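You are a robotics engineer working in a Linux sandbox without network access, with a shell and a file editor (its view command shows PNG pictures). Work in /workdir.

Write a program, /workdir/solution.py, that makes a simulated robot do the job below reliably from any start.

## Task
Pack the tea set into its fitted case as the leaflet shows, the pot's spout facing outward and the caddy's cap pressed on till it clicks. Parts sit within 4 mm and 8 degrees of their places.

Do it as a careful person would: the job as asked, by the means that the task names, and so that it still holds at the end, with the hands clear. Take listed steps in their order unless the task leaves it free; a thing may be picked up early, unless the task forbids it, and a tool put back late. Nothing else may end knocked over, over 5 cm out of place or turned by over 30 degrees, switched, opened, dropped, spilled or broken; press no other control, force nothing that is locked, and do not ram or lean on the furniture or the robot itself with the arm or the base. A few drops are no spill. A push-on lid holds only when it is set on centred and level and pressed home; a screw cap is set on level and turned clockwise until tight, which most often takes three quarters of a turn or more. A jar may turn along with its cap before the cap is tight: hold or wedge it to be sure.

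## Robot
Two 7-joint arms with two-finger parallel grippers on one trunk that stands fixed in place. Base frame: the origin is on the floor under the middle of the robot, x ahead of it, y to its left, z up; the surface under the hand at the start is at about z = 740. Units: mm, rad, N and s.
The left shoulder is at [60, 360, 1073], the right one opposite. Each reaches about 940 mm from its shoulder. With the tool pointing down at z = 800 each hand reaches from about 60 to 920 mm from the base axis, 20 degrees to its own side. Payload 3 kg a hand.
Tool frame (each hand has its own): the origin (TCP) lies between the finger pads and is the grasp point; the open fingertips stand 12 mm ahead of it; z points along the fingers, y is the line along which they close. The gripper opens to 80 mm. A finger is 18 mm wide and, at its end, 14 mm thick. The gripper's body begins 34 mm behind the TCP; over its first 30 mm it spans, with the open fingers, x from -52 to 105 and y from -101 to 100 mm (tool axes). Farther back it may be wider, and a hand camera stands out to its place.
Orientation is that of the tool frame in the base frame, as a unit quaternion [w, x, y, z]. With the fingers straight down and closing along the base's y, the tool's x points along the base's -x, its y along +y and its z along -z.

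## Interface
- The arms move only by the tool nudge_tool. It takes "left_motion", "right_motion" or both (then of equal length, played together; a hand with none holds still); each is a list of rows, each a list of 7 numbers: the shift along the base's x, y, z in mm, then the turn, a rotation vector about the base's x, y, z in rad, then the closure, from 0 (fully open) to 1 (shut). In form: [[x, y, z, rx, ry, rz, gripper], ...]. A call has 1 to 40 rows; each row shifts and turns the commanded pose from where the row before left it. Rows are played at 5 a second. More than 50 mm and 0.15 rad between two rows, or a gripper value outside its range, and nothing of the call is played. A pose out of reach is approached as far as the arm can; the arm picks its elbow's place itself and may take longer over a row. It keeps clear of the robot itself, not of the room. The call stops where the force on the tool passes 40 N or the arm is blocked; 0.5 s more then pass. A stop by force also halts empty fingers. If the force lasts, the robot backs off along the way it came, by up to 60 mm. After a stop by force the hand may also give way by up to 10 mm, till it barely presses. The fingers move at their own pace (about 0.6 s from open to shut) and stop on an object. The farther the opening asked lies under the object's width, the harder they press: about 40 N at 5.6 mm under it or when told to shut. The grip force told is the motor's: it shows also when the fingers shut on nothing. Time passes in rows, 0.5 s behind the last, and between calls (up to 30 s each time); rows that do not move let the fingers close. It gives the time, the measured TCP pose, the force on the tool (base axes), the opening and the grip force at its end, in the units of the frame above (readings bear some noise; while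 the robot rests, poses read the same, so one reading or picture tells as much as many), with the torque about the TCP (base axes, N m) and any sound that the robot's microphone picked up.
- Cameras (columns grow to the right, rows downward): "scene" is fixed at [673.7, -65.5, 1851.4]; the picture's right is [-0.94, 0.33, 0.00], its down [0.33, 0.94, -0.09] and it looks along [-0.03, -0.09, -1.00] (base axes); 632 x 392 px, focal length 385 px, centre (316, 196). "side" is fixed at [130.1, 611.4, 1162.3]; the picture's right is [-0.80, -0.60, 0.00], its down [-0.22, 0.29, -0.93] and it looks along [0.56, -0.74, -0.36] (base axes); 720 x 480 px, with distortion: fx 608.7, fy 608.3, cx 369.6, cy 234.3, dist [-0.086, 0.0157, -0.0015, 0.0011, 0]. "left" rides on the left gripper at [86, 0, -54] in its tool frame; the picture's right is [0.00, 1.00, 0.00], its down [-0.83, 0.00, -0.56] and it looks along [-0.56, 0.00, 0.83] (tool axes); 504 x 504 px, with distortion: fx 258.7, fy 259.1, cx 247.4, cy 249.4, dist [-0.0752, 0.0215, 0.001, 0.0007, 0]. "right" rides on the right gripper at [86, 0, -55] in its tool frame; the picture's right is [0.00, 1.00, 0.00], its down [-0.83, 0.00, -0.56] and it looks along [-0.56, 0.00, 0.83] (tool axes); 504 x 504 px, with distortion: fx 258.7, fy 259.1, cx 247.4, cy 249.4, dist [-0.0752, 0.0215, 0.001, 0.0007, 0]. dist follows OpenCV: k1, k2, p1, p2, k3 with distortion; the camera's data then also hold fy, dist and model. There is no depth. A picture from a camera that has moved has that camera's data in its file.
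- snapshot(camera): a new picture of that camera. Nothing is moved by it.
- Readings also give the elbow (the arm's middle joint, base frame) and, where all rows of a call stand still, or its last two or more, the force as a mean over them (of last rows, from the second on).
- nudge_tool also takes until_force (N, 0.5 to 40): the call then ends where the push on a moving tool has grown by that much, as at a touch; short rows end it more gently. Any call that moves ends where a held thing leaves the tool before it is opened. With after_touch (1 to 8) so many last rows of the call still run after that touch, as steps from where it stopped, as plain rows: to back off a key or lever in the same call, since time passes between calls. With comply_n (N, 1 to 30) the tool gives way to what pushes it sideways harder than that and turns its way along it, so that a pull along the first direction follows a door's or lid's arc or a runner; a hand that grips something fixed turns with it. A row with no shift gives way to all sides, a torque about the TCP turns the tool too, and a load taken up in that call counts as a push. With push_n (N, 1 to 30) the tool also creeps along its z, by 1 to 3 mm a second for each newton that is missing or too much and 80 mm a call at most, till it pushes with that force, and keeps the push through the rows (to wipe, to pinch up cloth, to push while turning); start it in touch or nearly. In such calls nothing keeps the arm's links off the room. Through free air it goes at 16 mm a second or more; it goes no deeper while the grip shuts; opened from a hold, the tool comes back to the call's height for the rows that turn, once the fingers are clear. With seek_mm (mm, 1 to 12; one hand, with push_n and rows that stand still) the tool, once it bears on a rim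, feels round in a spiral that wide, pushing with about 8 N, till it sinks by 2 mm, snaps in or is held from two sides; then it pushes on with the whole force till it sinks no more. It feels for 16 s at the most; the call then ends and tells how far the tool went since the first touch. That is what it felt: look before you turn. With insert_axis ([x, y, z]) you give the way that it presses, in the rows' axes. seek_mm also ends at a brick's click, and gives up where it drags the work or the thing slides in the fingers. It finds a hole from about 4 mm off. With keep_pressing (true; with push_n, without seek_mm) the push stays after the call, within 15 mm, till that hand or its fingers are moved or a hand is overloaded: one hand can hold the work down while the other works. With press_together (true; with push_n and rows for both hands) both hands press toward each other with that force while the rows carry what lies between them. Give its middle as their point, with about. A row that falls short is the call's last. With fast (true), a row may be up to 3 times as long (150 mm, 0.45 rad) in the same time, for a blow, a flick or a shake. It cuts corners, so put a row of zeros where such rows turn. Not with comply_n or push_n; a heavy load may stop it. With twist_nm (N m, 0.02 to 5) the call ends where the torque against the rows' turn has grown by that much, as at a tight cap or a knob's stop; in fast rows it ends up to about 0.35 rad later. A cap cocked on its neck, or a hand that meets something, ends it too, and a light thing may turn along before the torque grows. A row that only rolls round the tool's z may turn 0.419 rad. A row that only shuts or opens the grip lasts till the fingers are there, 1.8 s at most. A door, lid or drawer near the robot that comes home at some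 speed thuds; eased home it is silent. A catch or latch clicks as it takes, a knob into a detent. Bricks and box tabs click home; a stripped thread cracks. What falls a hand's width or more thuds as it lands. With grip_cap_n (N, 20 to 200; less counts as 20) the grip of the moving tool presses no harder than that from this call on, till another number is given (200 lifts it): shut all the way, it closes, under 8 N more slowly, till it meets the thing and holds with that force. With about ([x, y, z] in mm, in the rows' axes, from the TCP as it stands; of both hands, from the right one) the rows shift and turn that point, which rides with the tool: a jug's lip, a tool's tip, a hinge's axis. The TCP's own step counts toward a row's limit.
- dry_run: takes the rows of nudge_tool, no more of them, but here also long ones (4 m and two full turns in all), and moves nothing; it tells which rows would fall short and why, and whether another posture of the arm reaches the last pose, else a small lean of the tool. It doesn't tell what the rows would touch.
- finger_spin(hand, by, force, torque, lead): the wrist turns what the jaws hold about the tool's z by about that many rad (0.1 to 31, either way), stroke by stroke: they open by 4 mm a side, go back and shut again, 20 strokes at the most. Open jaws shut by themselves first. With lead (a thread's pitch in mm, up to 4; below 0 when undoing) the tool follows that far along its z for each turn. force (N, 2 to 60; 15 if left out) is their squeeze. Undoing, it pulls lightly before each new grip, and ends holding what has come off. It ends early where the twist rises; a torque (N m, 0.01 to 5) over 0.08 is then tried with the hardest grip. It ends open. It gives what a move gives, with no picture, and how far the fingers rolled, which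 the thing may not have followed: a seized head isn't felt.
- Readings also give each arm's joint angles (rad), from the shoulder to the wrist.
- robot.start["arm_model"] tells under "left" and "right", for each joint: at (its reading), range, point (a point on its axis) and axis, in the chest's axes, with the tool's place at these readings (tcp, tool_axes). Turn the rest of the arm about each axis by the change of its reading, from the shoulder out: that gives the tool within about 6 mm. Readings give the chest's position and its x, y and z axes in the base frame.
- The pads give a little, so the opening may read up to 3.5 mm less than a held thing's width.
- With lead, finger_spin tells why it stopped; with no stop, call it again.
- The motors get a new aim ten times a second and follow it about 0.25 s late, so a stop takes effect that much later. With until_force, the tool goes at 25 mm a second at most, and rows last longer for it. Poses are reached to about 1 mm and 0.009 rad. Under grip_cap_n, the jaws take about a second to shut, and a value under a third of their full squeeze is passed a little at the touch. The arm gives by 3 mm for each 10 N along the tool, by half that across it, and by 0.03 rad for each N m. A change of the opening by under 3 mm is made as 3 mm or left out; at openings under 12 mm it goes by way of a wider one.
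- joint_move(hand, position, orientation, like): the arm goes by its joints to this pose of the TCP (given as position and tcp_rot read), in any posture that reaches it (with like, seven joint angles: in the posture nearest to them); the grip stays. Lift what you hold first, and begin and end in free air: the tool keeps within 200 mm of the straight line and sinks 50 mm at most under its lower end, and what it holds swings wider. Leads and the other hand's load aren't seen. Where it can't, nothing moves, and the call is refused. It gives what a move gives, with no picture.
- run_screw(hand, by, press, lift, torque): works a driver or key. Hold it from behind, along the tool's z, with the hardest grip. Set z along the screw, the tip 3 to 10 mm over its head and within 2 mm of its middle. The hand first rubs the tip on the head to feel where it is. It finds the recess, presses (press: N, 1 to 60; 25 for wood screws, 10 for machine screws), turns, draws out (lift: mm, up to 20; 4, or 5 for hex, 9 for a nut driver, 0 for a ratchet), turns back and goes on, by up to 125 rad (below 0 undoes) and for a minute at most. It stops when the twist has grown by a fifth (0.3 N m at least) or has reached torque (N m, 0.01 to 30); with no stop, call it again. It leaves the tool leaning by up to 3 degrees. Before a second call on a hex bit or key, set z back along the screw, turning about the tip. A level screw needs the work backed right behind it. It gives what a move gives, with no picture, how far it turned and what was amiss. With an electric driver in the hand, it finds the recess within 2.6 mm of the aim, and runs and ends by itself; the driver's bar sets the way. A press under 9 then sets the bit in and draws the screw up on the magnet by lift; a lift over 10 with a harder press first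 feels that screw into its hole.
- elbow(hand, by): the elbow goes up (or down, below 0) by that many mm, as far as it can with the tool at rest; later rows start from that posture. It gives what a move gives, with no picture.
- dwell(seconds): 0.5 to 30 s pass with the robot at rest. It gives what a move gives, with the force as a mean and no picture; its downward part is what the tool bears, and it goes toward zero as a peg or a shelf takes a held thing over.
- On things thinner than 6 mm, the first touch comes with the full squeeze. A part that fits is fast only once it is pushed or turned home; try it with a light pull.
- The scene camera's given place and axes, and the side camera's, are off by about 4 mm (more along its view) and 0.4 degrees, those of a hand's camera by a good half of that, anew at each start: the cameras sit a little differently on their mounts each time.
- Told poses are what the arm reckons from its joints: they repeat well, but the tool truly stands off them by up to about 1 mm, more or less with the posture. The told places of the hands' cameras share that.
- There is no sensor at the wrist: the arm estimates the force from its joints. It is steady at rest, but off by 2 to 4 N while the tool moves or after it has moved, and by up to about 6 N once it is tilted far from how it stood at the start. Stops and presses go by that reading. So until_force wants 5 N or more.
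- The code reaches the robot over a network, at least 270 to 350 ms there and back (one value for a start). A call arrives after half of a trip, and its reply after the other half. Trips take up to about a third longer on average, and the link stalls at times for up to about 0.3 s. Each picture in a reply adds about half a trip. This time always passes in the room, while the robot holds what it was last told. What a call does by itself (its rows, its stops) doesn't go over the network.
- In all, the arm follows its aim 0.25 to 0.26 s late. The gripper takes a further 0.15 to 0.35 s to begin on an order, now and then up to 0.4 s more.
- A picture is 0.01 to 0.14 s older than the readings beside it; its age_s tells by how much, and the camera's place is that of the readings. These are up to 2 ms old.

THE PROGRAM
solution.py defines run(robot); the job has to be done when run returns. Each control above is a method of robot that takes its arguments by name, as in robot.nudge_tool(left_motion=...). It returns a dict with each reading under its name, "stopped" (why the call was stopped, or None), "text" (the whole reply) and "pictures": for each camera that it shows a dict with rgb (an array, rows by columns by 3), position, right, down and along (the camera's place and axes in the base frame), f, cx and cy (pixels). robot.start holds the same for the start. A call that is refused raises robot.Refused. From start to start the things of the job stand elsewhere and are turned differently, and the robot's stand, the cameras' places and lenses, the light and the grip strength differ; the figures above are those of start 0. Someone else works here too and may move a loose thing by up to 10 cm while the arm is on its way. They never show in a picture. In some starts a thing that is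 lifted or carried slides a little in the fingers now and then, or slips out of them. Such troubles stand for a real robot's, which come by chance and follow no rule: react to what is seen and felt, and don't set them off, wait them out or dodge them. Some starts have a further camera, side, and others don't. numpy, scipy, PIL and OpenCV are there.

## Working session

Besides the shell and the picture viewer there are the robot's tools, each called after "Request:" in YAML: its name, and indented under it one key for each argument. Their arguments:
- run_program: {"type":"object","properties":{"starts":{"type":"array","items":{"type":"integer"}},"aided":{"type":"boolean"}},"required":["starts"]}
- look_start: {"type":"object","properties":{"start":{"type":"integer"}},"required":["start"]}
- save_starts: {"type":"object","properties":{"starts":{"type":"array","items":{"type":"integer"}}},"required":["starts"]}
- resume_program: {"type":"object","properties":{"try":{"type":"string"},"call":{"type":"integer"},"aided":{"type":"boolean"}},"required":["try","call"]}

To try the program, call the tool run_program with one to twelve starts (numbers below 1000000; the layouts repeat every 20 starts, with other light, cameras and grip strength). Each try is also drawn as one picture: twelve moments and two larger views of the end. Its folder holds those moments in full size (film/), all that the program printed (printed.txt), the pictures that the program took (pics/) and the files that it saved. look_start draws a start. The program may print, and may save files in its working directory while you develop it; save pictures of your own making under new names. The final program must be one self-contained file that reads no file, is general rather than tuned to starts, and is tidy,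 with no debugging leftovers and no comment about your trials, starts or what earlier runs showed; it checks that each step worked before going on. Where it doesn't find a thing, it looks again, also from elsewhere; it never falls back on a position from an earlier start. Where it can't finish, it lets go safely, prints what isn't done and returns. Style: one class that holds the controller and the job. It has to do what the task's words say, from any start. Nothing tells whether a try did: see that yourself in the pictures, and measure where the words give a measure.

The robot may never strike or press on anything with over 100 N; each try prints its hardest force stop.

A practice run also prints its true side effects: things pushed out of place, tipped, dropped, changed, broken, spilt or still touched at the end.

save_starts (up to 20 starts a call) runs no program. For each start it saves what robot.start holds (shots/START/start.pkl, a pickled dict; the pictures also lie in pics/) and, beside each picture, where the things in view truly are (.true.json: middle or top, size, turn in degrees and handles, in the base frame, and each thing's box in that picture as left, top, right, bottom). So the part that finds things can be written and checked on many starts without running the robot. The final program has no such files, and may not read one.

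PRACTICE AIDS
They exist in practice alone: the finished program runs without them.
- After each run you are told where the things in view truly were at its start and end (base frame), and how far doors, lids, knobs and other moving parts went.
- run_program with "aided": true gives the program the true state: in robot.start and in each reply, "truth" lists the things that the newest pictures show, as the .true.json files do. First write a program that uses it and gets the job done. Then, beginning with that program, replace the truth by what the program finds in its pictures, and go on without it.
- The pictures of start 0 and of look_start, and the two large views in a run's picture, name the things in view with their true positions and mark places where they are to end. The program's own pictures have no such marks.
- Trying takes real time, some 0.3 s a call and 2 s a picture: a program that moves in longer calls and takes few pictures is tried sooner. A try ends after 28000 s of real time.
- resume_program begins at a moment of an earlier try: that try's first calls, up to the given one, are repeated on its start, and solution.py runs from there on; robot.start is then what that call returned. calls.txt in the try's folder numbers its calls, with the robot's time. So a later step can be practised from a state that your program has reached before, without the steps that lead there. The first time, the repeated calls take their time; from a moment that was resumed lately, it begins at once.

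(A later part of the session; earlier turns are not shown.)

```bash
cd /workdir; sed -n 1,390p src/p6.py
```

```text
# ---------------------------------------------------------------- the job

# Camera places (offset from the case's top for the left hand, tilt, heading) for the first looks at the case.
CASE_LOOKS = [((-60, 0, 230), 15, 0), ((-150, 0, 170), 40, 0), ((-30, 110, 180), 30, -80), ((-70, -90, 180), 30, 45)]
# Camera offsets (x, y) for the left hand's half of the table, and others for looking again.
SURVEYS = [[(-10, 230), (-10, 430), (-110, 430), (-110, 230), (-210, 230), (-210, 430)],
           [(-260, 80), (-120, 80), (20, 140), (40, 330), (30, 520), (-150, 560), (-160, 330), (-290, 330)]]
LOOKOUTS = [((450, -60, 1140), 0), ((430, -220, 1170), 20), ((380, 60, 1200), 0), ((500, 0, 1200), -20)]
SURVEY_HEIGHT = 235.0
PARKING = np.array([400.0, 440.0, 1080.0])
TOUCH = 7.0
SQUEEZE = 40.0
HARDEST_PRESS = 34.0
SIDEWAYS_GIVE = 0.15
MOST_TURN = 5.5
WIDEST_UPRIGHT_BAR = 13.55
ATTEMPTS = 14


class TeaSetPacker:
    """Moves the two hands, keeps track of where everything is and packs the parts one by one."""

    def __init__(self, robot):
        self.robot, self.reading = robot, robot.start
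        self.opening = dict.fromkeys(SIDES, FULL_GAP)
        self.offset = {hand: np.zeros(3) for hand in SIDES}
        self.mount = {hand: inverse(self.tool(hand)) @ camera_pose(robot.start['pictures'][hand]) for hand in SIDES}
        self.mount_error = {hand: pose() for hand in SIDES}
        self.foam = dict.fromkeys(SIDES, USUAL_FOAM)
        self.bench = None
        self.loose, self.lost, self.packed = [], [], {}
        self.load = self.rolled = None
        self.doubts, self.misses = [], []
        self.stock_taken = self.clicked = self.handled = self.inspection_due = False

    # -- moving

    def tool(self, hand):
        w, x, y, z = self.reading[f'{hand}_tcp_rot']
        return pose(self.reading[f'{hand}_position'] + self.offset[hand], Rotation.from_quat([x, y, z, w]).as_matrix())

    def gap(self, hand):
        return self.reading[f'{hand}_finger_gap']

    def force(self, hand):
        return np.array(self.reading[f'{hand}_wrist_force'])

    def rows(self, hand, poses):
        closure = float(np.clip(1 - self.opening[hand] / FULL_GAP, 0, 1))
        return [[*twist_between(a, b).tolist(), closure] for a, b in zip([self.tool(hand)] + poses, poses)]

    def play(self, hand, poses, **options):
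        """Moves the hand through the poses and tells whether it got to the last one unhindered."""
        rows = self.rows(hand, poses)
        for first in range(0, len(rows), 40):
            self.reading = self.robot.nudge_tool(**{f'{hand}_motion': rows[first:first + 40]}, **options)
            self.clicked |= any(line.startswith('heard') and ('snap' in line or 'click' in line)
                                for line in self.reading['text'].splitlines())
            stopped = self.reading['stopped']
            self.check_load(stopped or '')
            if stopped:
                return False
        miss = twist_between(self.tool(hand), poses[-1])
        return np.linalg.norm(miss[:3]) < 5 and np.linalg.norm(miss[3:]) < 0.04

    def slide(self, hand, target, stride, **options):
        """Moves the hand in a straight line and lets it settle."""
        return self.play(hand, path(hand, self.tool(hand), target, stride) + [target] * 2, **options)

    def feel(self, hand, target, stride=4):
        """Moves the hand slowly in a straight line and tells whether it got there without a touch."""
        return self.slide(hand, target, stride, until_force=TOUCH)

    def lift(self, hand, height, stride=8):
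        self.slide(hand, raised(self.tool(hand), height), stride)

    def boxes(self, hand):
        """Boxes round the hand and what it holds."""
        boxes = hand_boxes(*sorted([self.gap(hand), self.opening[hand] or self.gap(hand)]))
        if self.load and self.load.hand == hand:
            corners = carry(self.load.grip, SHAPES[self.load.kind].corners)
            boxes = np.concatenate([boxes, [[corners.min(0), corners.max(0)]]])
        return boxes

    def arm_room(self, hand, sink):
        """How far the middle of the forearm would be from everything, were the hand to sink by so much."""
        model = self.robot.start['arm_model'][hand]
        roll = turn(Z, np.degrees(model['at'][6] - self.reading[f'{hand}_joint angles'][6]))
        wrist = carry(self.tool(hand), roll @ model['tool_axes'] @ np.subtract(model['point'][5], model['tcp']))
        forearm = np.linspace(wrist, self.reading[f'{hand}_elbow'], 12) - sink * Z
        return min(cKDTree(self.cloud()).query(forearm)[0].min(), np.min(forearm[:, 2] - floor(self.bench, forearm)))

    def make_room_for_arm(self, hand, sink):
        """Raises the elbow if a leaning hand could not otherwise sink by so much."""
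        if self.arm_room(hand, sink) < ARM_RADIUS:
            self.reading = self.robot.elbow(hand=hand, by=250)
        if self.arm_room(hand, sink) < ARM_RADIUS:
            self.misses += [self.tool(hand)] * 3
            raise RuntimeError(f'the {hand} arm has no room to come down')

    def travel(self, hand, target):
        """Moves the hand over everything to the target; near the table it comes down by feel."""
        poses = [self.tool(hand)]
        if self.bench:
            stride = 30 if self.load else 45
            poses = route(hand, poses[0], target, self.boxes(hand), self.cloud(), self.bench, stride)
        if lean_of(target) > STEEP:
            self.play(hand, poses + poses[-1:])
            self.make_room_for_arm(hand, self.tool(hand)[2, 3] - target[2, 3] + 30)
            poses = path(hand, self.tool(hand), poses[-1], 30)
        if target[2, 3] < min(poses[-1][2, 3] - 1, CASE_TOP + 100):
            arrived = self.play(hand, poses + poses[-1:]) and self.feel(hand, target, 5)
        else:
            arrived = self.play(hand, poses + path(hand, poses[-1], target, 30) + [target] * 2)
        if not arrived:
            raise RuntimeError(f'the {hand} hand was held up on its way')

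    def reaches(self, hand, targets):
        poses = []
        for target in targets:
            poses += path(hand, (poses or [self.tool(hand)])[-1], target, 120, 0.8)
        return 'fall short' not in self.robot.dry_run(**{f'{hand}_motion': self.rows(hand, poses)})['text']

    def set_fingers(self, hand, opening):
        self.opening[hand] = opening
        self.play(hand, [self.tool(hand)], grip_cap_n=SQUEEZE)

    def grip(self, hand, width):
        """Shuts the fingers and tells whether they hold something of that width; if not, they open again."""
        opening = self.opening[hand]
        self.set_fingers(hand, 0)
        self.play(hand, [self.tool(hand)] * 2)
        holding = max(width - 5, width / 2) < self.gap(hand) < width + 2.5
        if not holding:
            self.set_fingers(hand, opening)
        return holding

    def park(self, hand):
        parking = pose(PARKING * [1, SIDES[hand], 1], DOWN)
        if np.linalg.norm(twist_between(self.tool(hand), parking)) > 6:
            self.travel(hand, parking)

    def take_over(self, hand):
        """Gets the other hand out of this one's way."""
        self.park(other_hand(hand))

    def nearest_hand(self, point):
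        return min(SIDES, key=lambda hand: np.linalg.norm(from_shoulder(hand, point)))

    # -- looking

    def view_of(self, hand, picture):
        camera = camera_pose(picture)
        return make_view(picture, camera @ inverse(self.mount[hand]), camera @ self.mount_error[hand], self.gap(hand),
                         self.foam[hand])

    def picture(self, hand):
        """A new picture; from it on, the tool's place is reckoned so as to agree with the camera's."""
        picture = self.robot.snapshot(camera=hand)['pictures'][hand]
        self.offset[hand] += (camera_pose(picture) @ inverse(self.mount[hand]) - self.tool(hand))[:3, 3]
        return picture

    def look(self, hand):
        return self.view_of(hand, self.picture(hand))

    def pictures_from(self, hand, stations):
        """Pictures from those of the (camera place, tilt, heading) that the hand can reach."""
        self.take_over(hand)
        self.opening[hand] = FULL_GAP
        for camera, tilt, heading in stations:
            tool = looking(np.array(camera, float), tilt, heading, self.mount[hand])
            clear = not self.bench or clearance(tool, self.boxes(hand), self.cloud()) > 15
            if clear and self.reaches(hand, [tool]):
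                self.travel(hand, tool)
                yield self.picture(hand)

    def views_from(self, hand, stations, most=None):
        return [self.view_of(hand, picture) for picture in islice(self.pictures_from(hand, stations), most)]

    def close_views(self, hand, point):
        """Views of a point from near by, from two sides."""
        stations = [(point + turn(Z, heading) @ (-110, 0, 150), 36, heading)
                    for heading in np.array([0, -60, 45, -120, 90]) * SIDES[hand]]
        return self.views_from(hand, stations, 2)

    def survey(self, hand, offsets):
        return self.views_from(hand, [(self.bench.case[:3, 3] + (x, y * SIDES[hand], SURVEY_HEIGHT), 23, 0)
                                      for x, y in offsets])

    # -- knowing where things are

    def parts(self, without=None):
        return [part for part in [*self.packed.values(), *self.loose] if part is not without]

    def cloud(self, without=None):
        return obstacles(self.bench, self.parts(without))

    def blockers(self, without=None):
        return [(SHAPES[part.kind], part.frame) for part in self.parts(without)] + [(CASE, self.bench.case)]

    def missing(self):
        """The kinds of the parts whose places are not known."""
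        kinds = [step.kind for step in STEPS]
        for part in self.parts() + ([self.load] if self.load else []):
            kinds.remove(part.kind)
        return kinds

    def find_case(self):
        for picture in self.pictures_from('right', [(camera, 22, heading) for camera, heading in LOOKOUTS]):
            view = self.view_of('right', picture)
            case = spot_case(view)
            if case is not None:
                return case, view
        raise RuntimeError('the case was not found')

    def calibrate_on(self, hand, case, doubt):
        """Learns how the hand's camera sits and how it shows the foam; gives the case's pose and the views."""
        side, self.mount_error[hand] = SIDES[hand], pose()
        pictures = list(self.pictures_from(hand, [(case[:3, 3] + np.array(offset) * [1, side, 1], tilt, heading * side)
                                                  for offset, tilt, heading in CASE_LOOKS]))
        views = [self.view_of(hand, picture) for picture in pictures]
        case, self.mount_error[hand] = calibrate(views, case, doubt)
        if len(views) < 2 or support(CASE, case, views).edges < 0.55:
            raise RuntimeError(f'the {hand} camera does not show the case clearly')
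        tints = [tints_of(view, CASE, case, (), 200)[0] + view.foam for view in views]
        self.foam[hand] = np.median(np.vstack(tints), 0)
        return case, [self.view_of(hand, picture) for picture in pictures]

    def take_stock(self):
        """Finds the case, the tray, the leaflet and the parts."""
        case, lookout = self.find_case()
        views = []
        for hand, doubt in (('right', (100, 100, 1)), ('left', (1, 1, 0.7))):
            case, close = self.calibrate_on(hand, case, doubt)
            self.bench = find_bench(case, close + views + [lookout])
            views += self.survey(hand, SURVEYS[0])
        self.bench = find_bench(case, close + views + [lookout])
        self.search_table(views)
        self.stock_taken = True

    def search_table(self, views, fallen=False):
        spots = spots_round(self.bench, self.bench.tray[:2, 3] - (35, 0), (306, 612))
        self.loose += search(self.missing(), views, spots, self.parts(), self.bench, fallen)

    def search_near(self, point):
        """Looks round a point for the missing parts, whether they stand or lie on something."""
        top = np.r_[point[:2], CASE_TOP + SURVEY_HEIGHT - 25]
        views = self.views_from(self.nearest_hand(point), [(top + (x, y, 0), tilt, 0) for x, y, tilt in
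                                                           ((-150, 0, 28), (-60, 85, 20), (0, 0, 12), (-60, -85, 20))])
        self.track_case(views)
        for fallen, reach in ((False, 162), (True, 126)):
            if views and self.missing():
                spots = spots_round(self.bench, point[:2], (reach, reach))
                found = search(self.missing(), views, spots, self.parts(), self.bench, fallen)
                self.loose += [part for part in found if part.support.score > 0.5 - 0.05 * fallen]

    def find_missing(self):
        """Looks for the parts whose places are not known: where they were last seen, then all over the table."""
        while self.lost:
            part = self.lost.pop()
            if part.kind == STEPS[self.due()].kind and np.linalg.norm((middle_of(part) - self.goal()[:3, 3])[:2]) < 60:
                self.check_place(self.nearest_hand(middle_of(part)), part)
            if part.kind in self.missing():
                self.search_near(middle_of(part))
        views = []
        for offsets in SURVEYS:
            if self.missing():
                views += [view for hand in SIDES for view in self.survey(hand, offsets)]
                self.track_case(views)
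                self.search_table(views)
        for y in (-75, 75):
            if self.missing():
                self.search_near(carry(self.bench.case, (0, y, 0)))
        if self.missing():
            self.search_table(views, fallen=True)

    def track_case(self, views):
        """Brings the case's pose, and with it those of the packed parts, up to date; tells whether it shows."""
        old, blockers = self.bench.case, self.blockers()[:-1]
        if self.load:
            blockers.append((SHAPES[self.load.kind], views[0].tool @ self.load.grip))
        for moved in (False, True):
            if support(CASE, old, views, blockers).seen < 150:
                break
            start = match_case(old, views) if moved else old
            case = fit(CASE, start, views, (5, 5, 0.1, 1e-4, 1e-4, 2.5), (5, 4, 2, 1.5), blockers)
            if support(CASE, case, views, blockers).edges > 0.45:
                for part in self.packed.values():
                    part.frame = case @ inverse(old) @ part.frame
                self.bench.case = case
                return True
        return False

    def forget(self, part):
        """Notes that a part has to be looked for anew."""
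        self.loose = [other for other in self.loose if other is not part]
        self.lost.append(part)
        self.doubts.append(middle_of(part))

    def lose(self, part, trouble):
        """Gives up the present attempt, to look for a part anew."""
        self.forget(part)
        raise RuntimeError(f'the {part.kind} {trouble}')

    def doubt(self, part):
        """Gives up on a part that a view does not show, unless a search has already borne out its place."""
        if all(np.linalg.norm(place - middle_of(part)) > 4 for place in self.doubts):
            self.lose(part, 'is not where it was')

    def study(self, part, views, thoroughly=False):
        """Tells whether the newest view shows a loose part, and if so brings its pose up to date."""
        blockers = self.blockers(part)
        fitted = refine(part.kind, part.frame, views, blockers, self.bench)
        if thoroughly:
            fitted = polish(fitted, views, blockers, self.bench)
        seen = support(SHAPES[part.kind], fitted.frame, views[-1:], blockers)
        if seen.score + seen.edges > 0.72:
            part.frame = fitted.frame
        return part.frame is fitted.frame

    def check_neighbours(self, part, view):
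        for other in self.loose:
            if other is not part and np.linalg.norm(middle_of(other) - middle_of(part)) < 200:
                blockers = self.blockers(other)
                if support(SHAPES[other.kind], other.frame, [view], blockers).seen > 4 * SHAPES[other.kind].radius:
                    seen = refine(other.kind, other.frame, [view], blockers, self.bench).support
                    if seen.score + seen.edges < 0.55:
                        self.doubt(other)

    # -- picking up

    def due(self):
        """The number of the first step that is not done, or None."""
        return next((number for number in range(len(STEPS)) if number not in self.packed), None)

    def goal(self, number=None):
        """Where the part of a step, by default the next, belongs."""
        step = STEPS[self.due() if number is None else number]
        if step.onto is None:
            return self.bench.case @ step.frame
        goal = self.goal(step.onto) @ step.frame
        if step.onto in self.packed:
            goal[:2, 3] = carry(self.packed[step.onto].frame, step.frame[:3, 3])[:2]
        return goal

    def goal_for(self, kind):
        """Where the next part of a kind belongs."""
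        return self.goal(next(n for n, step in enumerate(STEPS) if step.kind == kind and n not in self.packed))

    def first_in_reach(self, options):
        """The best of the plans that its arm can carry out, or None; poses like those tried in vain rank lower."""
        def cost(plan):
            return plan.cost + 1.5 * sum(np.sum(tool[:3, :3] * miss[:3, :3]) > 2.96
                                         for tool, miss in product((plan.pick, plan.place), self.misses)) ** 2

        options = sorted(options, key=cost)
        for rank in sorted({int(1.3 ** power) - 1 for power in range(30)}):
            if rank < len(options):
                plan = options[rank]
                height = max(crossing_height(plan.pick, plan.place), CASE_TOP + 90)
                first, last = at_least(plan.pick, height), at_least(plan.place, height)
                self.take_over(plan.hand)
                if self.reaches(plan.hand, [first, plan.pick, first, last, plan.place]):
                    return plan
        return None

    def on_its_side(self, part):
        """Whether a part is a bar that was seen or felt to lie on its side."""
        return part is self.rolled or part.kind == 'tongs' and abs(part.frame[2, 1]) > 0.7

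    def choose(self, parts, hands=tuple(SIDES)):
        """The best plan for any of the parts, or None."""
        due = [part for part in parts if part.kind == STEPS[self.due()].kind and not self.on_its_side(part)]
        rolled = [part for part in parts if self.on_its_side(part)]
        for planner, candidates in ((direct_plans, due), (passing_plans, rolled), (relay_plans, parts)):
            plan = self.first_in_reach(plan for part in candidates for plan in
                                       planner(part, self.goal_for(part.kind), hands, self.cloud(part), self.bench))
            if plan:
                return plan
        return None

    def look_over(self, plan):
        """Views of the plan's part from above; one that has a front and a back is seen from two sides."""
        hand, hover, views = plan.hand, raised(plan.pick, 100), []
        self.opening[hand] = FULL_GAP
        heading, twist = heading_of(hand, hover)
        aside = pose(hover[:3, 3], turn(Z, heading - np.copysign(70, twist)) @ DOWN)
        if KINDS[plan.part.kind].symmetry == 1 or tilt_of(plan.part.frame) > 3:
            if clearance(aside, self.boxes(hand), self.cloud()) > 15 and self.reaches(hand, [aside, hover]):
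                self.travel(hand, aside)
```

```bash
cd /workdir; sed -n '391,$p' src/p6.py
```

```text
                views.append(self.look(hand))
        self.travel(hand, hover)
        return views + [self.look(hand)]

    def pick_up(self, plan):
        """Looks closely at the plan's part, takes it and gives the plan that was followed."""
        hand, part = plan.hand, plan.part
        views = self.look_over(plan)
        self.check_neighbours(part, views[-1])
        if not self.study(part, views, thoroughly=True):
            self.doubt(part)
        plan = self.choose([part], [hand]) or plan
        if displacement(plan.pick, part.frame @ plan.grip.tool) > 4:
            raise RuntimeError(f'the {hand} hand has no way to move the {part.kind}')
        self.opening[hand] = plan.opening
        top = carry(part.frame, SHAPES[part.kind].corners)[:, 2].max()
        self.misses.append(plan.pick)
        self.travel(hand, raised(plan.pick, max(top + 2 * FINGERTIP - plan.pick[2, 3], 30)))
        if not self.study(part, views + [self.look(hand)]):
            self.doubt(part)
        target = part.frame @ plan.grip.tool
        self.feel(hand, raised(target, self.tool(hand)[2, 3] - target[2, 3]))
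        if not self.feel(hand, target, 3) and self.tool(hand)[2, 3] > target[2, 3] + 2:
            self.lose(part, 'could not be reached round')
        view = self.look(hand)
        self.study(part, [view])
        grip = inverse(view.tool) @ part.frame
        if np.linalg.norm(carry(grip, plan.grip.tool[:3, 3])) > 5:
            raise RuntimeError(f'the {part.kind} has shifted between the fingers')
        if not self.grip(hand, plan.grip.width):
            self.lose(part, 'was not gripped')
        self.misses.pop()
        if plan.way == 'pack' and part.kind in BARS and self.gap(hand) > WIDEST_UPRIGHT_BAR:
            self.set_fingers(hand, plan.opening)
            self.rolled = part
            raise RuntimeError(f'the {part.kind} lies on its side')
        self.loose, self.clicked = [other for other in self.loose if other is not part], False
        self.load = Record(kind=part.kind, hand=hand, grip=squared(grip, plan.grip.tool), gap=self.gap(hand))
        self.lift(hand, 24)
        return plan

    def held_part(self):
        return Record(kind=self.load.kind, frame=self.tool(self.load.hand) @ self.load.grip)

    def check_load(self, stopped):
        """Gives up the present attempt if the part has left the fingers."""
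        load = self.load
        if load and ('left the tool' in stopped or self.gap(load.hand) < 0.6 * load.gap):
            part, self.load = self.held_part(), None
            self.lift(load.hand, 40)
            self.lose(part, 'slipped out of the fingers')

    def track_load(self, view):
        """Brings the held part's pose in the hand up to date; tells whether the view shows it."""
        load, shape, blockers = self.load, SHAPES[self.load.kind], [(CASE, self.bench.case)]

        def fitted(twist, spread):
            start = view.tool @ twisted(pose(), twist) @ load.grip
            frame = fit(shape, start, [view], spread, (7, 5, 3, 2, 1.5, 1.5), blockers, axes=view.tool[:3, :3])
            return support(shape, frame, [view], blockers).edges, frame

        score, frame = fitted(np.zeros(6), (1.5, 0.3, 0.4, 0.2, 0.4, 1))
        for x, z, pitch in product((0, -5, 5), (0, 5), (0, -0.2, 0.2)):
            other = fitted(np.array([x, 0, z, 0, pitch, 0]), (5, 0.5, 4, 1, 8, 3))
            if other[0] > score + 0.06:
                score, frame = other
            if score > GOOD_SUPPORT:
                break
        if score > 0.3:
            load.grip = inverse(view.tool) @ frame
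        return score > 0.3

    def hand_over(self, plan):
        """Rights a bar: the other hand takes it in the air, across the two faces that the first leaves free."""
        giver, taker, kind, apart = plan.hand, other_hand(plan.hand), self.load.kind, pose(-130 * Z)
        self.travel(giver, plan.place)
        self.track_load(self.look(giver))
        frame = self.held_part().frame
        grip = max(end_grips(kind, TAKING_END), key=lambda each: reaching_in(taker, frame @ each.tool))
        target, self.opening[taker] = frame @ grip.tool, grip.width + 24
        self.travel(taker, target @ apart)
        try:
            if not (self.feel(taker, target) and self.grip(taker, grip.width)):
                raise RuntimeError(f'the {taker} hand did not get hold of the {kind}')
            self.load = Record(kind=kind, hand=taker, grip=inverse(grip.upright), gap=self.gap(taker))
            self.set_fingers(giver, plan.grip.width + 24)
        finally:
            empty = other_hand(self.load.hand) if self.load else taker
            self.slide(empty, self.tool(empty) @ apart, 15)
        self.track_load(self.look(taker))

    # -- putting down

    def tool_for(self, goal):
        """The tool pose nearest to the present one that brings the held part to the goal."""
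        tools = [each @ inverse(self.load.grip) for each in spins(self.load.kind, goal, ROUND)]
        present = self.tool(self.load.hand)
        return max(tools, key=lambda tool: np.sum(tool[:3, :3] * present[:3, :3]))

    def let_go(self, play):
        """Opens the fingers a little and lifts the hand off the part, which it gives."""
        part, hand, self.load = self.held_part(), self.load.hand, None
        self.loose.append(part)
        self.set_fingers(hand, min(max(self.gap(hand) + play, 13), FULL_GAP))
        self.play(hand, [self.tool(hand)])
        self.feel(hand, raised(self.tool(hand), 32), 5)
        return part

    def set_down(self, plan):
        """Stands the held part on a free spot."""
        hand = plan.hand
        self.misses.append(plan.place)
        self.travel(hand, raised(plan.place, 25))
        seen = self.track_load(self.look(hand))
        target = self.tool_for(plan.goal)
        self.feel(hand, raised(target, 10))
        self.feel(hand, raised(target, -1.5), 1.5)
        part = self.let_go(12)
        if not seen or tilt_of(part.frame) > 4:
            self.forget(part)

    def free_the_hands(self):
        """Stands a part that is still held on a free spot, or failing that where it is."""
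        if self.load:
            hand = self.load.hand
            self.lift(hand, max(CASE_TOP + 70 - self.tool(hand)[2, 3], 1))
            grip = Record(tool=inverse(self.load.grip), width=self.load.gap)
            held = Record(hand=hand, pick=self.tool(hand), cost=0, grip=grip)
            goal = self.goal_for(self.load.kind)
            plan = self.first_in_reach(set_down_plans([held], self.held_part(), goal, self.cloud(), self.bench))
            if plan:
                self.set_down(plan)
            else:
                self.put_down_here()

    def put_down_here(self):
        """Lowers a part that is still held till it touches something, and lets go of it."""
        if self.load:
            hand, lowest = self.load.hand, carry(self.held_part().frame, SHAPES[self.load.kind].corners)[:, 2].min()
            self.feel(hand, raised(self.tool(hand), TABLE_HEIGHT - lowest), 3)
            self.forget(self.let_go(12))

    def line_up(self, height):
        """Brings the held part to a height over its place, by sight; gives the tool pose that seats it."""
        hand = self.load.hand
        for _ in range(5):
            view = self.look(hand)
            if not self.track_load(view):
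                raise RuntimeError(f'the {self.load.kind} does not sit in the fingers as it should')
            if not self.track_case([view]):
                raise RuntimeError('the case is not where it was')
            seat = self.tool_for(self.goal())
            error = twist_between(view.tool, raised(seat, height))
            if np.linalg.norm(error[:2]) < 0.7 and abs(error[2]) < 3 and np.linalg.norm(error[3:]) < 0.015:
                break
            if np.linalg.norm(error[:2]) > 12:
                self.travel(hand, raised(seat, height + 10))
            else:
                self.feel(hand, raised(seat, height), 3)
        return seat

    def tipping(self):
        """How far the held part's z has swung since it was last seen."""
        before = self.held_part().frame[:3, 2]
        self.track_load(self.look(self.load.hand))
        return self.held_part().frame[:3, 2] - before

    def insert(self, plan):
        """Lowers the held part into its place and lets go of it; if it catches on the rim, tries a little aside."""
        hand, step = plan.hand, STEPS[self.due()]
        self.travel(hand, raised(plan.place, step.depth + 14))
        shift = np.zeros(3)
        for probe in (0 * X, X, -X, Y, -Y, 0 * X):
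            seat = pose(shift) @ self.line_up(step.depth + 4)
            drop, cost = letting_go(seat, self.load.gap + 1, self.cloud(), self.bench, 8)
            if cost == np.inf:
                raise RuntimeError(f'the {step.kind} has slid too far to be put in')
            self.feel(hand, raised(seat, step.depth + 1.5), 1.5)
            self.feel(hand, raised(seat, drop + 1), 2)
            left = self.tool(hand)[2, 3] - seat[2, 3]
            down = left < drop + 3 or step.kind == 'cap' and left < step.depth - 4
            tipping = self.tipping() if step.kind in BARS or not down else np.zeros(3)
            if np.linalg.norm(tipping) > 0.04:
                shift = shift + 1.5 * unit(tipping * [1, 1, 0])
            elif down:
                break
            else:
                shift = probe
            self.slide(hand, raised(seat, step.depth + 4), 6)
        else:
            raise RuntimeError(f'the {step.kind} does not go into its place')
        if step.kind == 'cap':
            self.press(hand)
            self.feel(hand, raised(seat, 0.5), 2)
        return self.let_go(RELEASE)

    def press(self, hand):
        """Presses down from a touch, ever harder and giving way sideways, till the cap clicks; then eases off."""
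        depth, at_touch = 0, self.force(hand)
        while not self.clicked and depth < 26 and self.force(hand)[2] < HARDEST_PRESS:
            aside = SIDEWAYS_GIVE * (self.force(hand) - at_touch)[:2]
            if not self.play(hand, [pose((*aside, -1)) @ self.tool(hand)]):
                return
            depth += 1
        self.lift(hand, depth)

    def press_with_fingertips(self, hand, cap):
        """Presses on the middle of a cap that lies on the caddy."""
        top = carry(cap.frame, 2 * SHAPES['cap'].middle)
        touching = pose(top + FINGERTIP * Z, turn(Z, heading_of(hand, self.tool(hand))[0]) @ DOWN)
        self.set_fingers(hand, 16)
        self.travel(hand, raised(touching, 14))
        self.feel(hand, raised(touching, -6), 1.5)
        self.press(hand)
        self.lift(hand, 60, 12)

    # -- checking

    def anchor(self, views):
        """Tracks the case and corrects each view's camera by it, so that the views agree about what it holds."""
        if not self.track_case(views):
            return False
        for view in views:
            seen = fit(CASE, self.bench.case, [view], (3, 3, 2, 0.3, 0.3, 0.5), (5, 4, 2, 1.5), self.blockers()[:-1])
            view.camera = self.bench.case @ inverse(seen) @ view.camera
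        return True

    def in_place(self, number, part, views):
        """Fits a part to views of a step's place; tells whether they show it there and how well it sits."""
        goal = max(spins(part.kind, self.goal(number), ROUND), key=lambda each: np.sum(each * part.frame))
        seen, frame = fit_at_goal(part.kind, goal, views, self.blockers(part))
        middle = pose(SHAPES[part.kind].middle * Z)
        error = twist_between(goal @ middle, frame @ middle)
        twins = [other for other in self.parts(part) if other.kind == part.kind]
        shown = seen.edges > 0.49 and all(np.linalg.norm(other.frame[:3, 3] - frame[:3, 3]) > 4 for other in twins)
        angles = np.degrees(error[3:])
        centred = np.linalg.norm(error[:2]) < 3.2 and np.linalg.norm(angles) < 7 and abs(angles[2]) < MOST_TURN
        level = part.kind not in BARS or abs(frame[2, 0]) < 0.05
        return Record(frame=frame, seen=seen, shown=shown, centred=centred,
                      right=centred and level and np.linalg.norm(error[:3]) < 3.5)

    def accept(self, hand, part):
        """Counts a part that was let go as packed if it is seen to sit in its place."""
        self.opening[hand] = FULL_GAP
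        self.lift(hand, 45, 15)
        views = [self.look(hand)]
        if KINDS[part.kind].symmetry == 1:
            views += self.close_views(hand, middle_of(part))
        self.anchor(views)
        verdict = self.in_place(self.due(), part, views)
        if not verdict.shown:
            self.lose(part, 'is not seen in its place')
        self.finish_step(hand, part, verdict)

    def check_place(self, hand, part):
        """Looks whether a part that was lost near its place has come to lie in it."""
        views = self.close_views(hand, carry(self.goal(), SHAPES[part.kind].middle))
        self.anchor(views)
        verdict = self.in_place(self.due(), part, views)
        if verdict.shown and verdict.seen.score > 0.35:
            self.loose.append(part)
            self.finish_step(hand, part, verdict)

    def finish_step(self, hand, part, verdict):
        part.frame, done = verdict.frame, verdict.right
        if part.kind == 'cap':
            if verdict.centred and not self.clicked:
                self.press_with_fingertips(hand, part)
            done = self.clicked
        if not done:
            raise RuntimeError(f'the {part.kind} does not sit right')
        self.loose = [other for other in self.loose if other is not part]
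        self.packed[self.due()], self.misses = part, []
        self.inspection_due |= self.handled and (part.kind == 'cap' or self.due() is None)

    def recheck(self, number, views):
        """The pose in which the views show a packed part; None if it no longer sits right and is due again."""
        part = self.packed[number]
        verdict = self.in_place(number, part, [views[k] for k in best_views(views, middle_of(part), 3)])
        if verdict.shown and verdict.right:
            return verdict.frame
        print(f'The {part.kind} no longer sits right.')
        self.lost.append(self.packed.pop(number))
        return None

    def inspect(self):
        """Looks whether the packed parts that lie uppermost still sit right.

        Those that don't are due again; once they are found, a second look goes to what they have laid bare.
        """
        halves = [carry(self.bench.case, (0, y, 10)) for y in (-70, 70)]
        views = [view for point in halves for view in self.close_views(self.nearest_hand(point), point)]
        if not self.anchor(views):
            raise RuntimeError('the case is not where it was')
        middles = [middle_of(part) for part in self.parts()]
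        for number, part in list(self.packed.items()):
            covered = any(np.hypot(x, y) < 20 and z > 3 for x, y, z in middles - middle_of(part))
            if not covered and part.kind != 'cap':
                self.recheck(number, views)
        if SIEVE_STEP in self.packed:
            self.check_jug()
        self.inspection_due, self.handled = self.handled and bool(self.lost), False

    def check_jug(self):
        """Looks down at the lip that shows from under the sieve; if the jug has turned, both are due again."""
        lip = carry(self.goal(JUG_STEP), JUG_LIP)
        hand, stations = self.nearest_hand(lip), [(lip + (-20, 0, 115), 22, heading) for heading in (0, 30, -30)]
        views = self.views_from(hand, stations, 1)
        sieve = self.recheck(SIEVE_STEP, views) if views and self.anchor(views) else None
        if sieve is not None:
            jug = self.goal(JUG_STEP)
            jug[:2, 3] = sieve[:2, 3]
            turned = lip_turn(views[0], jug)
            if abs(turned) > MOST_TURN:
                print('The jug has turned under the sieve.')
                self.packed[JUG_STEP].frame = jug @ pose(rotation=turn(Z, turned))
                self.loose += [self.packed.pop(JUG_STEP), self.packed.pop(SIEVE_STEP)]

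    # -- the job

    def pack_next(self):
        """Moves a part for the next step of the leaflet, or first one that lies on the case."""
        parts = ([part for part in self.loose if depth_in_case(self.bench, [middle_of(part)])[0] > -10]
                 or [part for part in self.loose if part.kind == STEPS[self.due()].kind])
        if not parts:
            raise RuntimeError(f'the {STEPS[self.due()].kind} was not found')
        plan = self.choose(parts)
        if not plan:
            self.lose(parts[0], 'can not be moved from where it seems to lie')
        self.handled = True
        plan = self.pick_up(plan)
        if plan.way == 'pack':
            self.accept(plan.hand, self.insert(plan))
        elif plan.way == 'pass':
            self.hand_over(plan)
        else:
            self.set_down(plan)

    def advance(self):
        """Does whatever has to come next."""
        if not self.stock_taken:
            self.take_stock()
        self.free_the_hands()
        if self.inspection_due:
            self.inspect()
        if self.due() is not None and (self.lost or STEPS[self.due()].kind in self.missing()):
            self.find_missing()
        if self.due() is not None and not self.inspection_due:
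            self.pack_next()

    def attempt(self, action, *arguments):
        try:
            action(*arguments)
        except (RuntimeError, self.robot.Refused) as trouble:
            print(f'Setback: {trouble}.')

    def run(self):
        most, attempts = 0, 0
        while (self.due() is not None or self.inspection_due) and attempts < ATTEMPTS:
            self.attempt(self.advance)
            attempts = 0 if len(self.packed) > most else attempts + 1
            most = max(most, len(self.packed))
        self.attempt(self.free_the_hands)
        self.attempt(self.put_down_here)
        for hand in SIDES:
            self.attempt(self.park, hand)
        left = [step.kind for number, step in enumerate(STEPS) if number not in self.packed]
        if left:
            print(f'Not packed: {", ".join(left)}.')
        else:
            print('The tea set is packed' + (', but the last look at it failed.' if self.inspection_due else '.'))


def run(robot):
    TeaSetPacker(robot).run()
```

```bash
cd /workdir; awk '$1>1611' runs/053_start249/log.txt | cut -c1-230 | head -120
```

```text
1611.5 PRINT Setback: the brush lies on its side.
1611.5 -- attempt at call 845 [ 57 -69 -54 147 -49  90  31] [-18  28   5 134  -7  18 -79]
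1611.5 plan 16 brush right PASS [510.   0. 960.] c2.0 lean 20 48 tilt 0 45 w14 open 30 head 72 -8 call 846
1621.9   study #219 True [ 555.3 -464.9  749. ] t0.0 y-108 s0.62 e0.65 | truth d[0.3 0.1 0.5] t90 y-108.0
1621.9 plan 16 brush right PASS [510.   0. 960.] c2.4 lean 20 48 tilt 0 45 w14 open 30 head 72 -8 call 852
1629.6   study #220 True [ 555.3 -464.9  749.2] t0.0 y-108 s0.55 e0.60 | truth d[0.3 0.1 0.7] t90 y-108.0
1634.9   study #221 True [ 554.8 -464.9  749. ] t0.9 y-108 s0.63 e0.70 | truth d[-0.1  0.2  0.5] t90 y-108.0
1636.8   gap 14.0
1647.2   armroom 378 sink 30 [ -0.3   3.9  42.4 136.1 108.5  14.6 -53.8]
1647.2   armroom 378 sink 30 [ -0.3   3.9  42.4 136.1 108.5  14.6 -53.8]
1648.8   load #222 [-0.3  0.   0.3 -0.   0.2 -0.4] e0.90 gap 14.0 err [ 108.7 -231.5 -181.2  -34.8  -35.6   84.1]
1653.9   armroom 415 sink 30 [127.9 -69.2 -89.4 106.8 -23.5  66.1  34.4]
1653.9   armroom 415 sink 30 [127.9 -69.2 -89.4 106.8 -23.5  66.1  34.4]
1664.8   gap 13.5
1670.4   load #223 [-1.  -0.1  2.3 -0.1 -0.7 -0.5] e0.85 gap 13.3 err [  43.  -177.2 -180.7   34.4   35.9   83.8]
1670.4 -- attempt at call 872 [136 -72 -98 114 -29  50  37] [ -3 -29  34 154  90  36 -29]
1688.4   load #224 [ 0.1 -0.  -0.4 -0.  -0.2  0.4] e0.85 gap 13.3 err [  93.3 -226.4   10.3   -0.2    0.1   90.1]
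1690.9    stop 880 left stopped in row 10 (left hand): the force on the tool changed by as much as was asked; the commanded pose now lies on the row's line, as far along as the tool got [504.8, 48.4, 756.2] [0.1, -0.3, 1.4] gap 13
1693.6   release [-92.4 225.9 -34.    0.4   0.4 -89.4] [0.1, -0.3, 1.4] call 880
1703.6 plan 16 brush right direct c6.9 lean 0 0 tilt 0 0 w14 open 30 head 1 90 call 885
1716.4   study #226 True [461.6  48.1 740.8] t0.0 y-179 s0.66 e0.83 | truth d[-0.4  0.1  1.3] t0 y-179.0
1716.4 plan 16 brush right direct c6.8 lean 0 0 tilt 0 0 w14 open 30 head 1 90 call 892
1724.2   study #227 True [461.5  48.  740.8] t0.0 y-179 s0.73 e0.82 | truth d[-0.5  0.   1.3] t0 y-179.0
1729.3   study #228 True [462.   47.9 740.7] t0.0 y-179 s0.69 e0.81 | truth d[ 0.  -0.1  1.2] t0 y-179.0
1731.2   gap 13.0
1740.7   load #229 [-0.1  0.1 -0.   0.  -0.2  0.3] e0.75 gap 13.0 err [ -0.7  -0.5 -25.4   0.2   0.1   0.2]
1740.7   case #229 True [ 0.   0.2 -0.1 -0.   0.  -0. ]
1743.2   load #230 [-0.   0.   0.1  0.  -0.1  0.1] e0.75 gap 13.0 err [  0.6  -0.  -15.5  -0.2   0.2  -0.1]
1743.2   case #230 True [-0.3  0.   0.  -0.   0.  -0. ]
1747.7   load #231 [ 0.   0.   0.   0.  -0.3 -0.1] e0.77 gap 13.0 err [-0.5  0.3 -3.2 -0.  -0.1 -0.2]
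1747.7   tipping [-0.  -0.3 -0. ]
1747.7   release [ 0.5 -0.3  3.2  0.2  0.1  0.1] [-0.4, -0.7, 1.2] call 909
1764.6   case #232 True [ 0.1 -0.1  0.1  0.   0.   0. ]
1764.6   inplace #232 16 True True e0.83 c0.88 s0.80 mm594 [-76.2 -70.4 -11.2] t0.6 y-90
1764.6 PACKED 17 brush [-76.2 -70.4 -11.2] t0.6 y-90 | truth d[-0.2  0.1  1.6] t0 y-90.0 cpu 169
1764.6 -- attempt at call 920 [ 57 -69 -54 147 -49  90  30] [-32  21  44 130 -23  36 -32]
1782.2   case #235 True [-0.1 -0.  -0.1  0.   0.  -0. ]
1782.2   inplace #235 3 False True e0.31 c0.12 s0.09 mm996 [ 53.2 -27.8  18.4] t2.4 y-166
1782.2 PRINT The sieve no longer sits right.
1782.2   inplace #238 5 True True e0.59 c0.72 s0.55 mm480 [51.9 75.3 25.3] t1.0 y-0
1782.2   inplace #237 9 True True e0.74 c0.35 s0.40 mm655 [-19.4 100.2 -17.6] t1.8 y-15
1782.2   inplace #238 10 True True e0.74 c0.46 s0.49 mm815 [-20.   35.  -17.2] t1.5 y-14
1782.2   inplace #235 14 True True e0.91 c0.90 s0.89 mm853 [-18.8 -68.   -3.9] t0.3 y-90
1782.2   inplace #237 15 True True e0.83 c0.39 s0.50 mm1213 [-76.7  68.5 -11.2] t1.1 y-90
1782.2   inplace #235 16 True True e0.83 c0.90 s0.81 mm442 [-76.1 -70.3 -11.5] t0.6 y-90
1799.0   case #239 True [-0.  -0.1  0.1  0.  -0.   0.1]
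1799.0   inplace #239 3 False True e0.34 c0.12 s0.10 mm739 [ 53.5 -27.9  18.4] t3.7 y-164
1808.2    dry right hand would fall short: row 1 (row 1: the arm is stretched; short by 40.0 mm and 0.052 rad; no clear posture reaches the last pose from here; it 
1811.8   case #241 True [ 0.3  0.1 -0.1  0.  -0.  -0.1]
1811.8   near [ 724.3 -176.8  815.6] #243 ['sieve']
1881.0   case #244 True [ 0.  -0.3  0.3 -0.  -0.   0. ]
1881.0 found  missing ['sieve']
1898.2    dry left hand would fall short: row 2 (row 2: the arm is stretched; short by 53.0 mm and 0.0 rad; no clear posture reaches the last pose from here; it doe
1933.7    dry right hand would fall short: row 2 (row 2: the arm is stretched; short by 60.0 mm and 0.0 rad; no clear posture reaches the last pose from here; it do
1944.8   case #244 True [-0.1  0.   0.2 -0.  -0.  -0. ]
1944.8 found sie0.51 missing []
1944.8 refound [('sieve', '[812.9 -56.4 748.2] t28.2 y89', 0.51, '| truth d[-0.9 -0.4  1. ] t28 y-153.0')] []
1944.8 -- attempt at call 1032 [ 18 -41 -28 151 -19  68   4] [-56  -9  41 144   3  54 -19]
1972.0   case #270 True [-0.2  0.3 -0.5  0.   0.   0. ]
1972.0   inplace #270 1 True True e0.87 c0.79 s0.86 mm713 [ 50.8 -27.7 -27.4] t0.0 y-86
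1972.0   inplace #273 5 True True e0.60 c0.73 s0.57 mm481 [51.8 75.1 25.4] t0.9 y0
1972.0   inplace #272 9 True True e0.73 c0.36 s0.41 mm653 [-19.5 100.2 -17.4] t1.7 y-15
1972.0   inplace #273 10 True True e0.73 c0.30 s0.36 mm812 [-20.1  35.3 -17.1] t1.6 y-14
1972.0   inplace #270 14 True True e0.91 c0.73 s0.88 mm853 [-18.8 -68.   -3.7] t0.3 y-90
1972.0   inplace #272 15 True True e0.84 c0.30 s0.41 mm1186 [-76.7  68.2 -11.1] t1.1 y-90
1972.0   inplace #270 16 True True e0.78 c0.80 s0.76 mm456 [-76.1 -70.3 -11.2] t0.9 y-90
1972.0 plan 16 sieve right RELAY [498.5  48.4 741.3] c27.8 lean 22 45 tilt 28 4 w52 open 68 head 167 135 call 1045
1972.0    dry right hand would fall short: row 2, 3, 4 (row 2: the arm is stretched; short by 7.0 mm and 0.035 rad; another posture of the arm reaches the last pose
2010.2   study #274 True [813.1 -55.8 747.4] t27.6 y88 s0.77 e0.80 | truth d[-0.7  0.4  0.2] t28 y-153.0
2010.2 plan 16 sieve right RELAY [498.5  48.5 741.3] c28.3 lean 29 54 tilt 28 4 w52 open 68 head 169 135 call 1050
2038.2   study #275 True [813.1 -55.8 746.8] t27.5 y86 s0.80 e0.87 | truth d[-0.8  0.3 -0.4] t28 y-153.0
2043.3   study #276 True [812.9 -55.8 746.7] t27.6 y83 s0.68 e0.87 | truth d[-0.9  0.2 -0.5] t28 y-153.0
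2046.0   gap 0.0
2049.2 PRINT Setback: the sieve was not gripped.
2049.2 -- attempt at call 1059 [ 18 -41 -28 151 -19  68   3] [   9   75   36   54  -75   61 -109]
2049.2    dry right hand would fall short: row 1, 2, 3, 4, 5 (row 1: the arm is stretched; short by 5.0 mm and 0.105 rad; another posture of the arm reaches the las
2049.2    dry right hand would fall short: row 1, 2, 3, 4, 5 (row 1: the arm is stretched; short by 16.0 mm and 0.279 rad; no clear posture reaches the last pose fr
2049.2    dry right hand would fall short: row 1, 2, 3, 4, 5 (row 1: the arm is stretched; short by 8.0 mm and 0.14 rad; no clear posture reaches the last pose from
2049.2   near [818.1 -55.8 756.5] #276 ['sieve']
2104.6   case #277 True [ 0.2 -0.4  0.3 -0.  -0.  -0. ]
2104.6 found  missing ['sieve']
2122.8    dry left hand would fall short: row 2 (row 2: the arm is stretched; short by 53.0 mm and 0.0 rad; no clear posture reaches the last pose from here; it doe
2158.2    dry right hand would fall short: row 1, 2 (row 1: joint 1 at its end (1 is at the shoulder); short by 46.0 mm and 0.0 rad; no clear posture reaches the la
2169.3   case #277 True [-0.  -0.   0.2 -0.  -0.  -0. ]
2169.3 found sie0.64 missing []
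2169.3 refound [('sieve', '[835.  -60.7 742.6] t3.9 y159', 0.64, '| truth d[-0.7  0.3  1.7] t5 y125.0')] []
2169.3 plan 16 sieve right RELAY [498.2  48.1 740.6] c28.9 lean 18 14 tilt 4 1 w53 open 58 head 159 135 call 1147
2209.6   study #303 True [834.3 -60.1 740.1] t0.0 y157 s0.73 e0.76 | truth d[-0.7  0.9 -0.8] t5 y125.0
2209.6 plan 16 sieve right RELAY [498.   47.9 740.3] c41.0 lean 18 18 tilt 0 0 w52 open 68 head 157 135 call 1151
2236.1   study #304 True [834.2 -60.  739.9] t0.0 y157 s0.59 e0.72 | truth d[-0.8  1.  -1. ] t5 y125.0
2241.4   study #305 True [835.8 -60.1 741.3] t4.5 y156 s0.56 e0.88 | truth d[-0.1  0.9  0.4] t5 y125.0
2243.9   gap 0.0
2246.7 PRINT Setback: the sieve was not gripped.
2246.7 -- attempt at call 1160 [  9 -39 -20 151 -13  67  -1] [-135  -78  140   54   32   47 -140]
2246.7    dry right hand would fall short: row 2, 3 (row 2: the arm is stretched; short by 25.0 mm and 0.419 rad; another posture of the arm reaches the last pose)
2246.7    dry right hand would fall short: row 1, 2, 3, 4 (row 1: the arm is stretched; short by 19.0 mm and 0.297 rad; no clear posture reaches the last pose from 
2246.7    dry right hand would fall short: row 1, 2, 3, 4 (row 1: the arm is stretched; short by 5.0 mm and 0.087 rad; no clear posture reaches the last pose from h
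2246.7   near [834.9 -60.1 752.4] #305 ['sieve']
2301.4   case #306 True [ 0.1  0.2  0.  -0.  -0.   0.1]
2301.4 found  missing ['sieve']
2319.7    dry left hand would fall short: row 2 (row 2: the arm is stretched; short by 53.0 mm and 0.0 rad; no clear posture reaches the last pose from here; it doe
2355.2    dry right hand would fall short: row 1, 2 (row 1: joint 1 at its end (1 is at the shoulder); short by 46.0 mm and 0.0 rad; no clear posture reaches the la
2366.5   case #306 True [-0.  -0.1  0.  -0.  -0.  -0. ]
2366.5 found  missing ['sieve']
2388.8   case #332 True [ 0.2  0.1 -0.2  0.  -0.  -0.1]
2388.8   near [ 673.2 -224.8  787.9] #335 ['sieve']
2417.2    dry right hand would fall short: row 1 (row 1: the arm is stretched; short by 10.0 mm and 0.017 rad; no clear posture reaches the last pose from here; it 
2420.8   case #336 True [-0.2  0.2 -0.1  0.  -0.   0. ]
2420.8   near [673.3 -74.7 787.6] #338 ['sieve']
2420.8 found  missing ['sieve']
2420.8 refound [] ['sieve']
2420.8 PRINT Setback: the sieve was not found.
2420.8 -- attempt at call 1269 [  0 -37 -12 151  -8  65  -6] [-115  -67  104   83   62   94  -14]
2500.7   case #339 True [-0.1 -0.3  0.2 -0.  -0.   0.1]
2500.7 found  missing ['sieve']
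2519.4    dry left hand would fall short: row 2 (row 2: the arm is stretched; short by 51.0 mm and 0.0 rad; no clear posture reaches the last pose from here; it doe
2554.8    dry right hand would fall short: row 1, 2 (row 1: joint 1 at its end (1 is at the shoulder); short by 45.0 mm and 0.0 rad; no clear posture reaches the la
2565.9   case #339 True [-0.  -0.   0.1 -0.  -0.  -0. ]
2565.9 found  missing ['sieve']
2587.3   case #365 True [ 0.2  0.  -0.1  0.  -0.  -0. ]
```

```bash
cd /workdir; ls runs/053_start249 | head; ls runs/053_start249/pics | wc -l; ls runs/053_start249/pics | sed -n '1,8p'; cat dev/rl.py | head -60
```

```text
calls.txt
film
film.png
log.txt
pics
printed.txt
shots.pkl
solution.py
states.pkl
984
000_left.json
000_left.png
000_right.json
000_right.png
000_scene.json
000_scene.png
000_side.json
000_side.png
import sys, pickle; sys.path.insert(0, '/workdir/dev')
import numpy as np, cv2
src = ''.join(open(f'/workdir/{__import__("os").environ.get("SRC", "src")}/p{i}.py').read() for i in range(1, 6))
exec(src)
np.set_printoptions(precision=1, suppress=True, linewidth=200)
def shots(run): return pickle.load(open(f'/workdir/runs/{run}/shots.pkl', 'rb'))
def V(s):
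    pic = {**s['pic'], 'rgb': cv2.imdecode(s['pic']['rgb'], 1)}
    v = make_view(pic, s['tool'], s['camera'], s['gap'], s['foam']); v.raw = pic['rgb']; return v
def B(s): return Record(**s['bench'])
def P(s): return [Record(kind=k, frame=f) for k, f in s['parts']]
def pf(f): return '%s t%.1f y%.0f' % (f[:3, 3], tilt_of(f), np.degrees(np.arctan2(f[1, 0], f[0, 0])))
def draw(s, extra=(), known=True, zoom=1, crop=None, gain=1.0):
    v = V(s); img = cv2.resize(np.clip(v.raw[..., ::-1] * gain, 0, 255).astype(np.uint8), None, fx=zoom, fy=zoom, interpolation=cv2.INTER_CUBIC)
    items = [(SHAPES[k], f, (0, 255, 0)) for k, f in s['parts']] if known else []
    if known and s['load']: items.append((SHAPES[s['load'][0]], s['tool'] @ s['load'][1], (255, 255, 0)))
    items += [(SHAPES[k] if isinstance(k, str) else k, f, (255, 0, 255)) for k, f in extra]
    for sh, f, c in items:
        n, w = edges_in_sight(v, sh, f, ())
        for p in project(v, carry(f, sh.points[n])): cv2.circle(img, tuple(np.rint((p + .5) * zoom - .5).astype(int).tolist()), 0 if zoom < 2 else 1, c, -1)
    if crop is not None:
        c = np.rint(project(v, np.array(crop[0], float)) * zoom).astype(int); h = int(crop[1] * zoom)
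        img = cv2.copyMakeBorder(img, h, h, h, h, 0); c = np.clip(c, 0, 504 * zoom).astype(int); img = img[c[1]:c[1] + 2 * h, c[0]:c[0] + 2 * h]
    return img
def mosaic(imgs, cols=3, name='a', labels=None):
    imgs = [i.copy() for i in imgs]
    for i, l in zip(imgs, labels or []): cv2.putText(i, str(l), (4, 16), 0, 0.55, (0, 255, 255), 2)
    while len(imgs) % cols: imgs.append(imgs[0] * 0)
    cv2.imwrite(f'/workdir/view/{name}.jpg', np.vstack([np.hstack(imgs[i:i + cols]) for i in range(0, len(imgs), cols)]), [1, 88])
def track(S, name):
    last = None
    for i, s in enumerate(S):
        T = [(t['centre'], t['tilt']) for t in s['truth'] or [] if t['name'].endswith(name)]
        if T and T != last: print('  #%d t%.0f call %d' % (i, s['t'], s['call']), T); last = T
```

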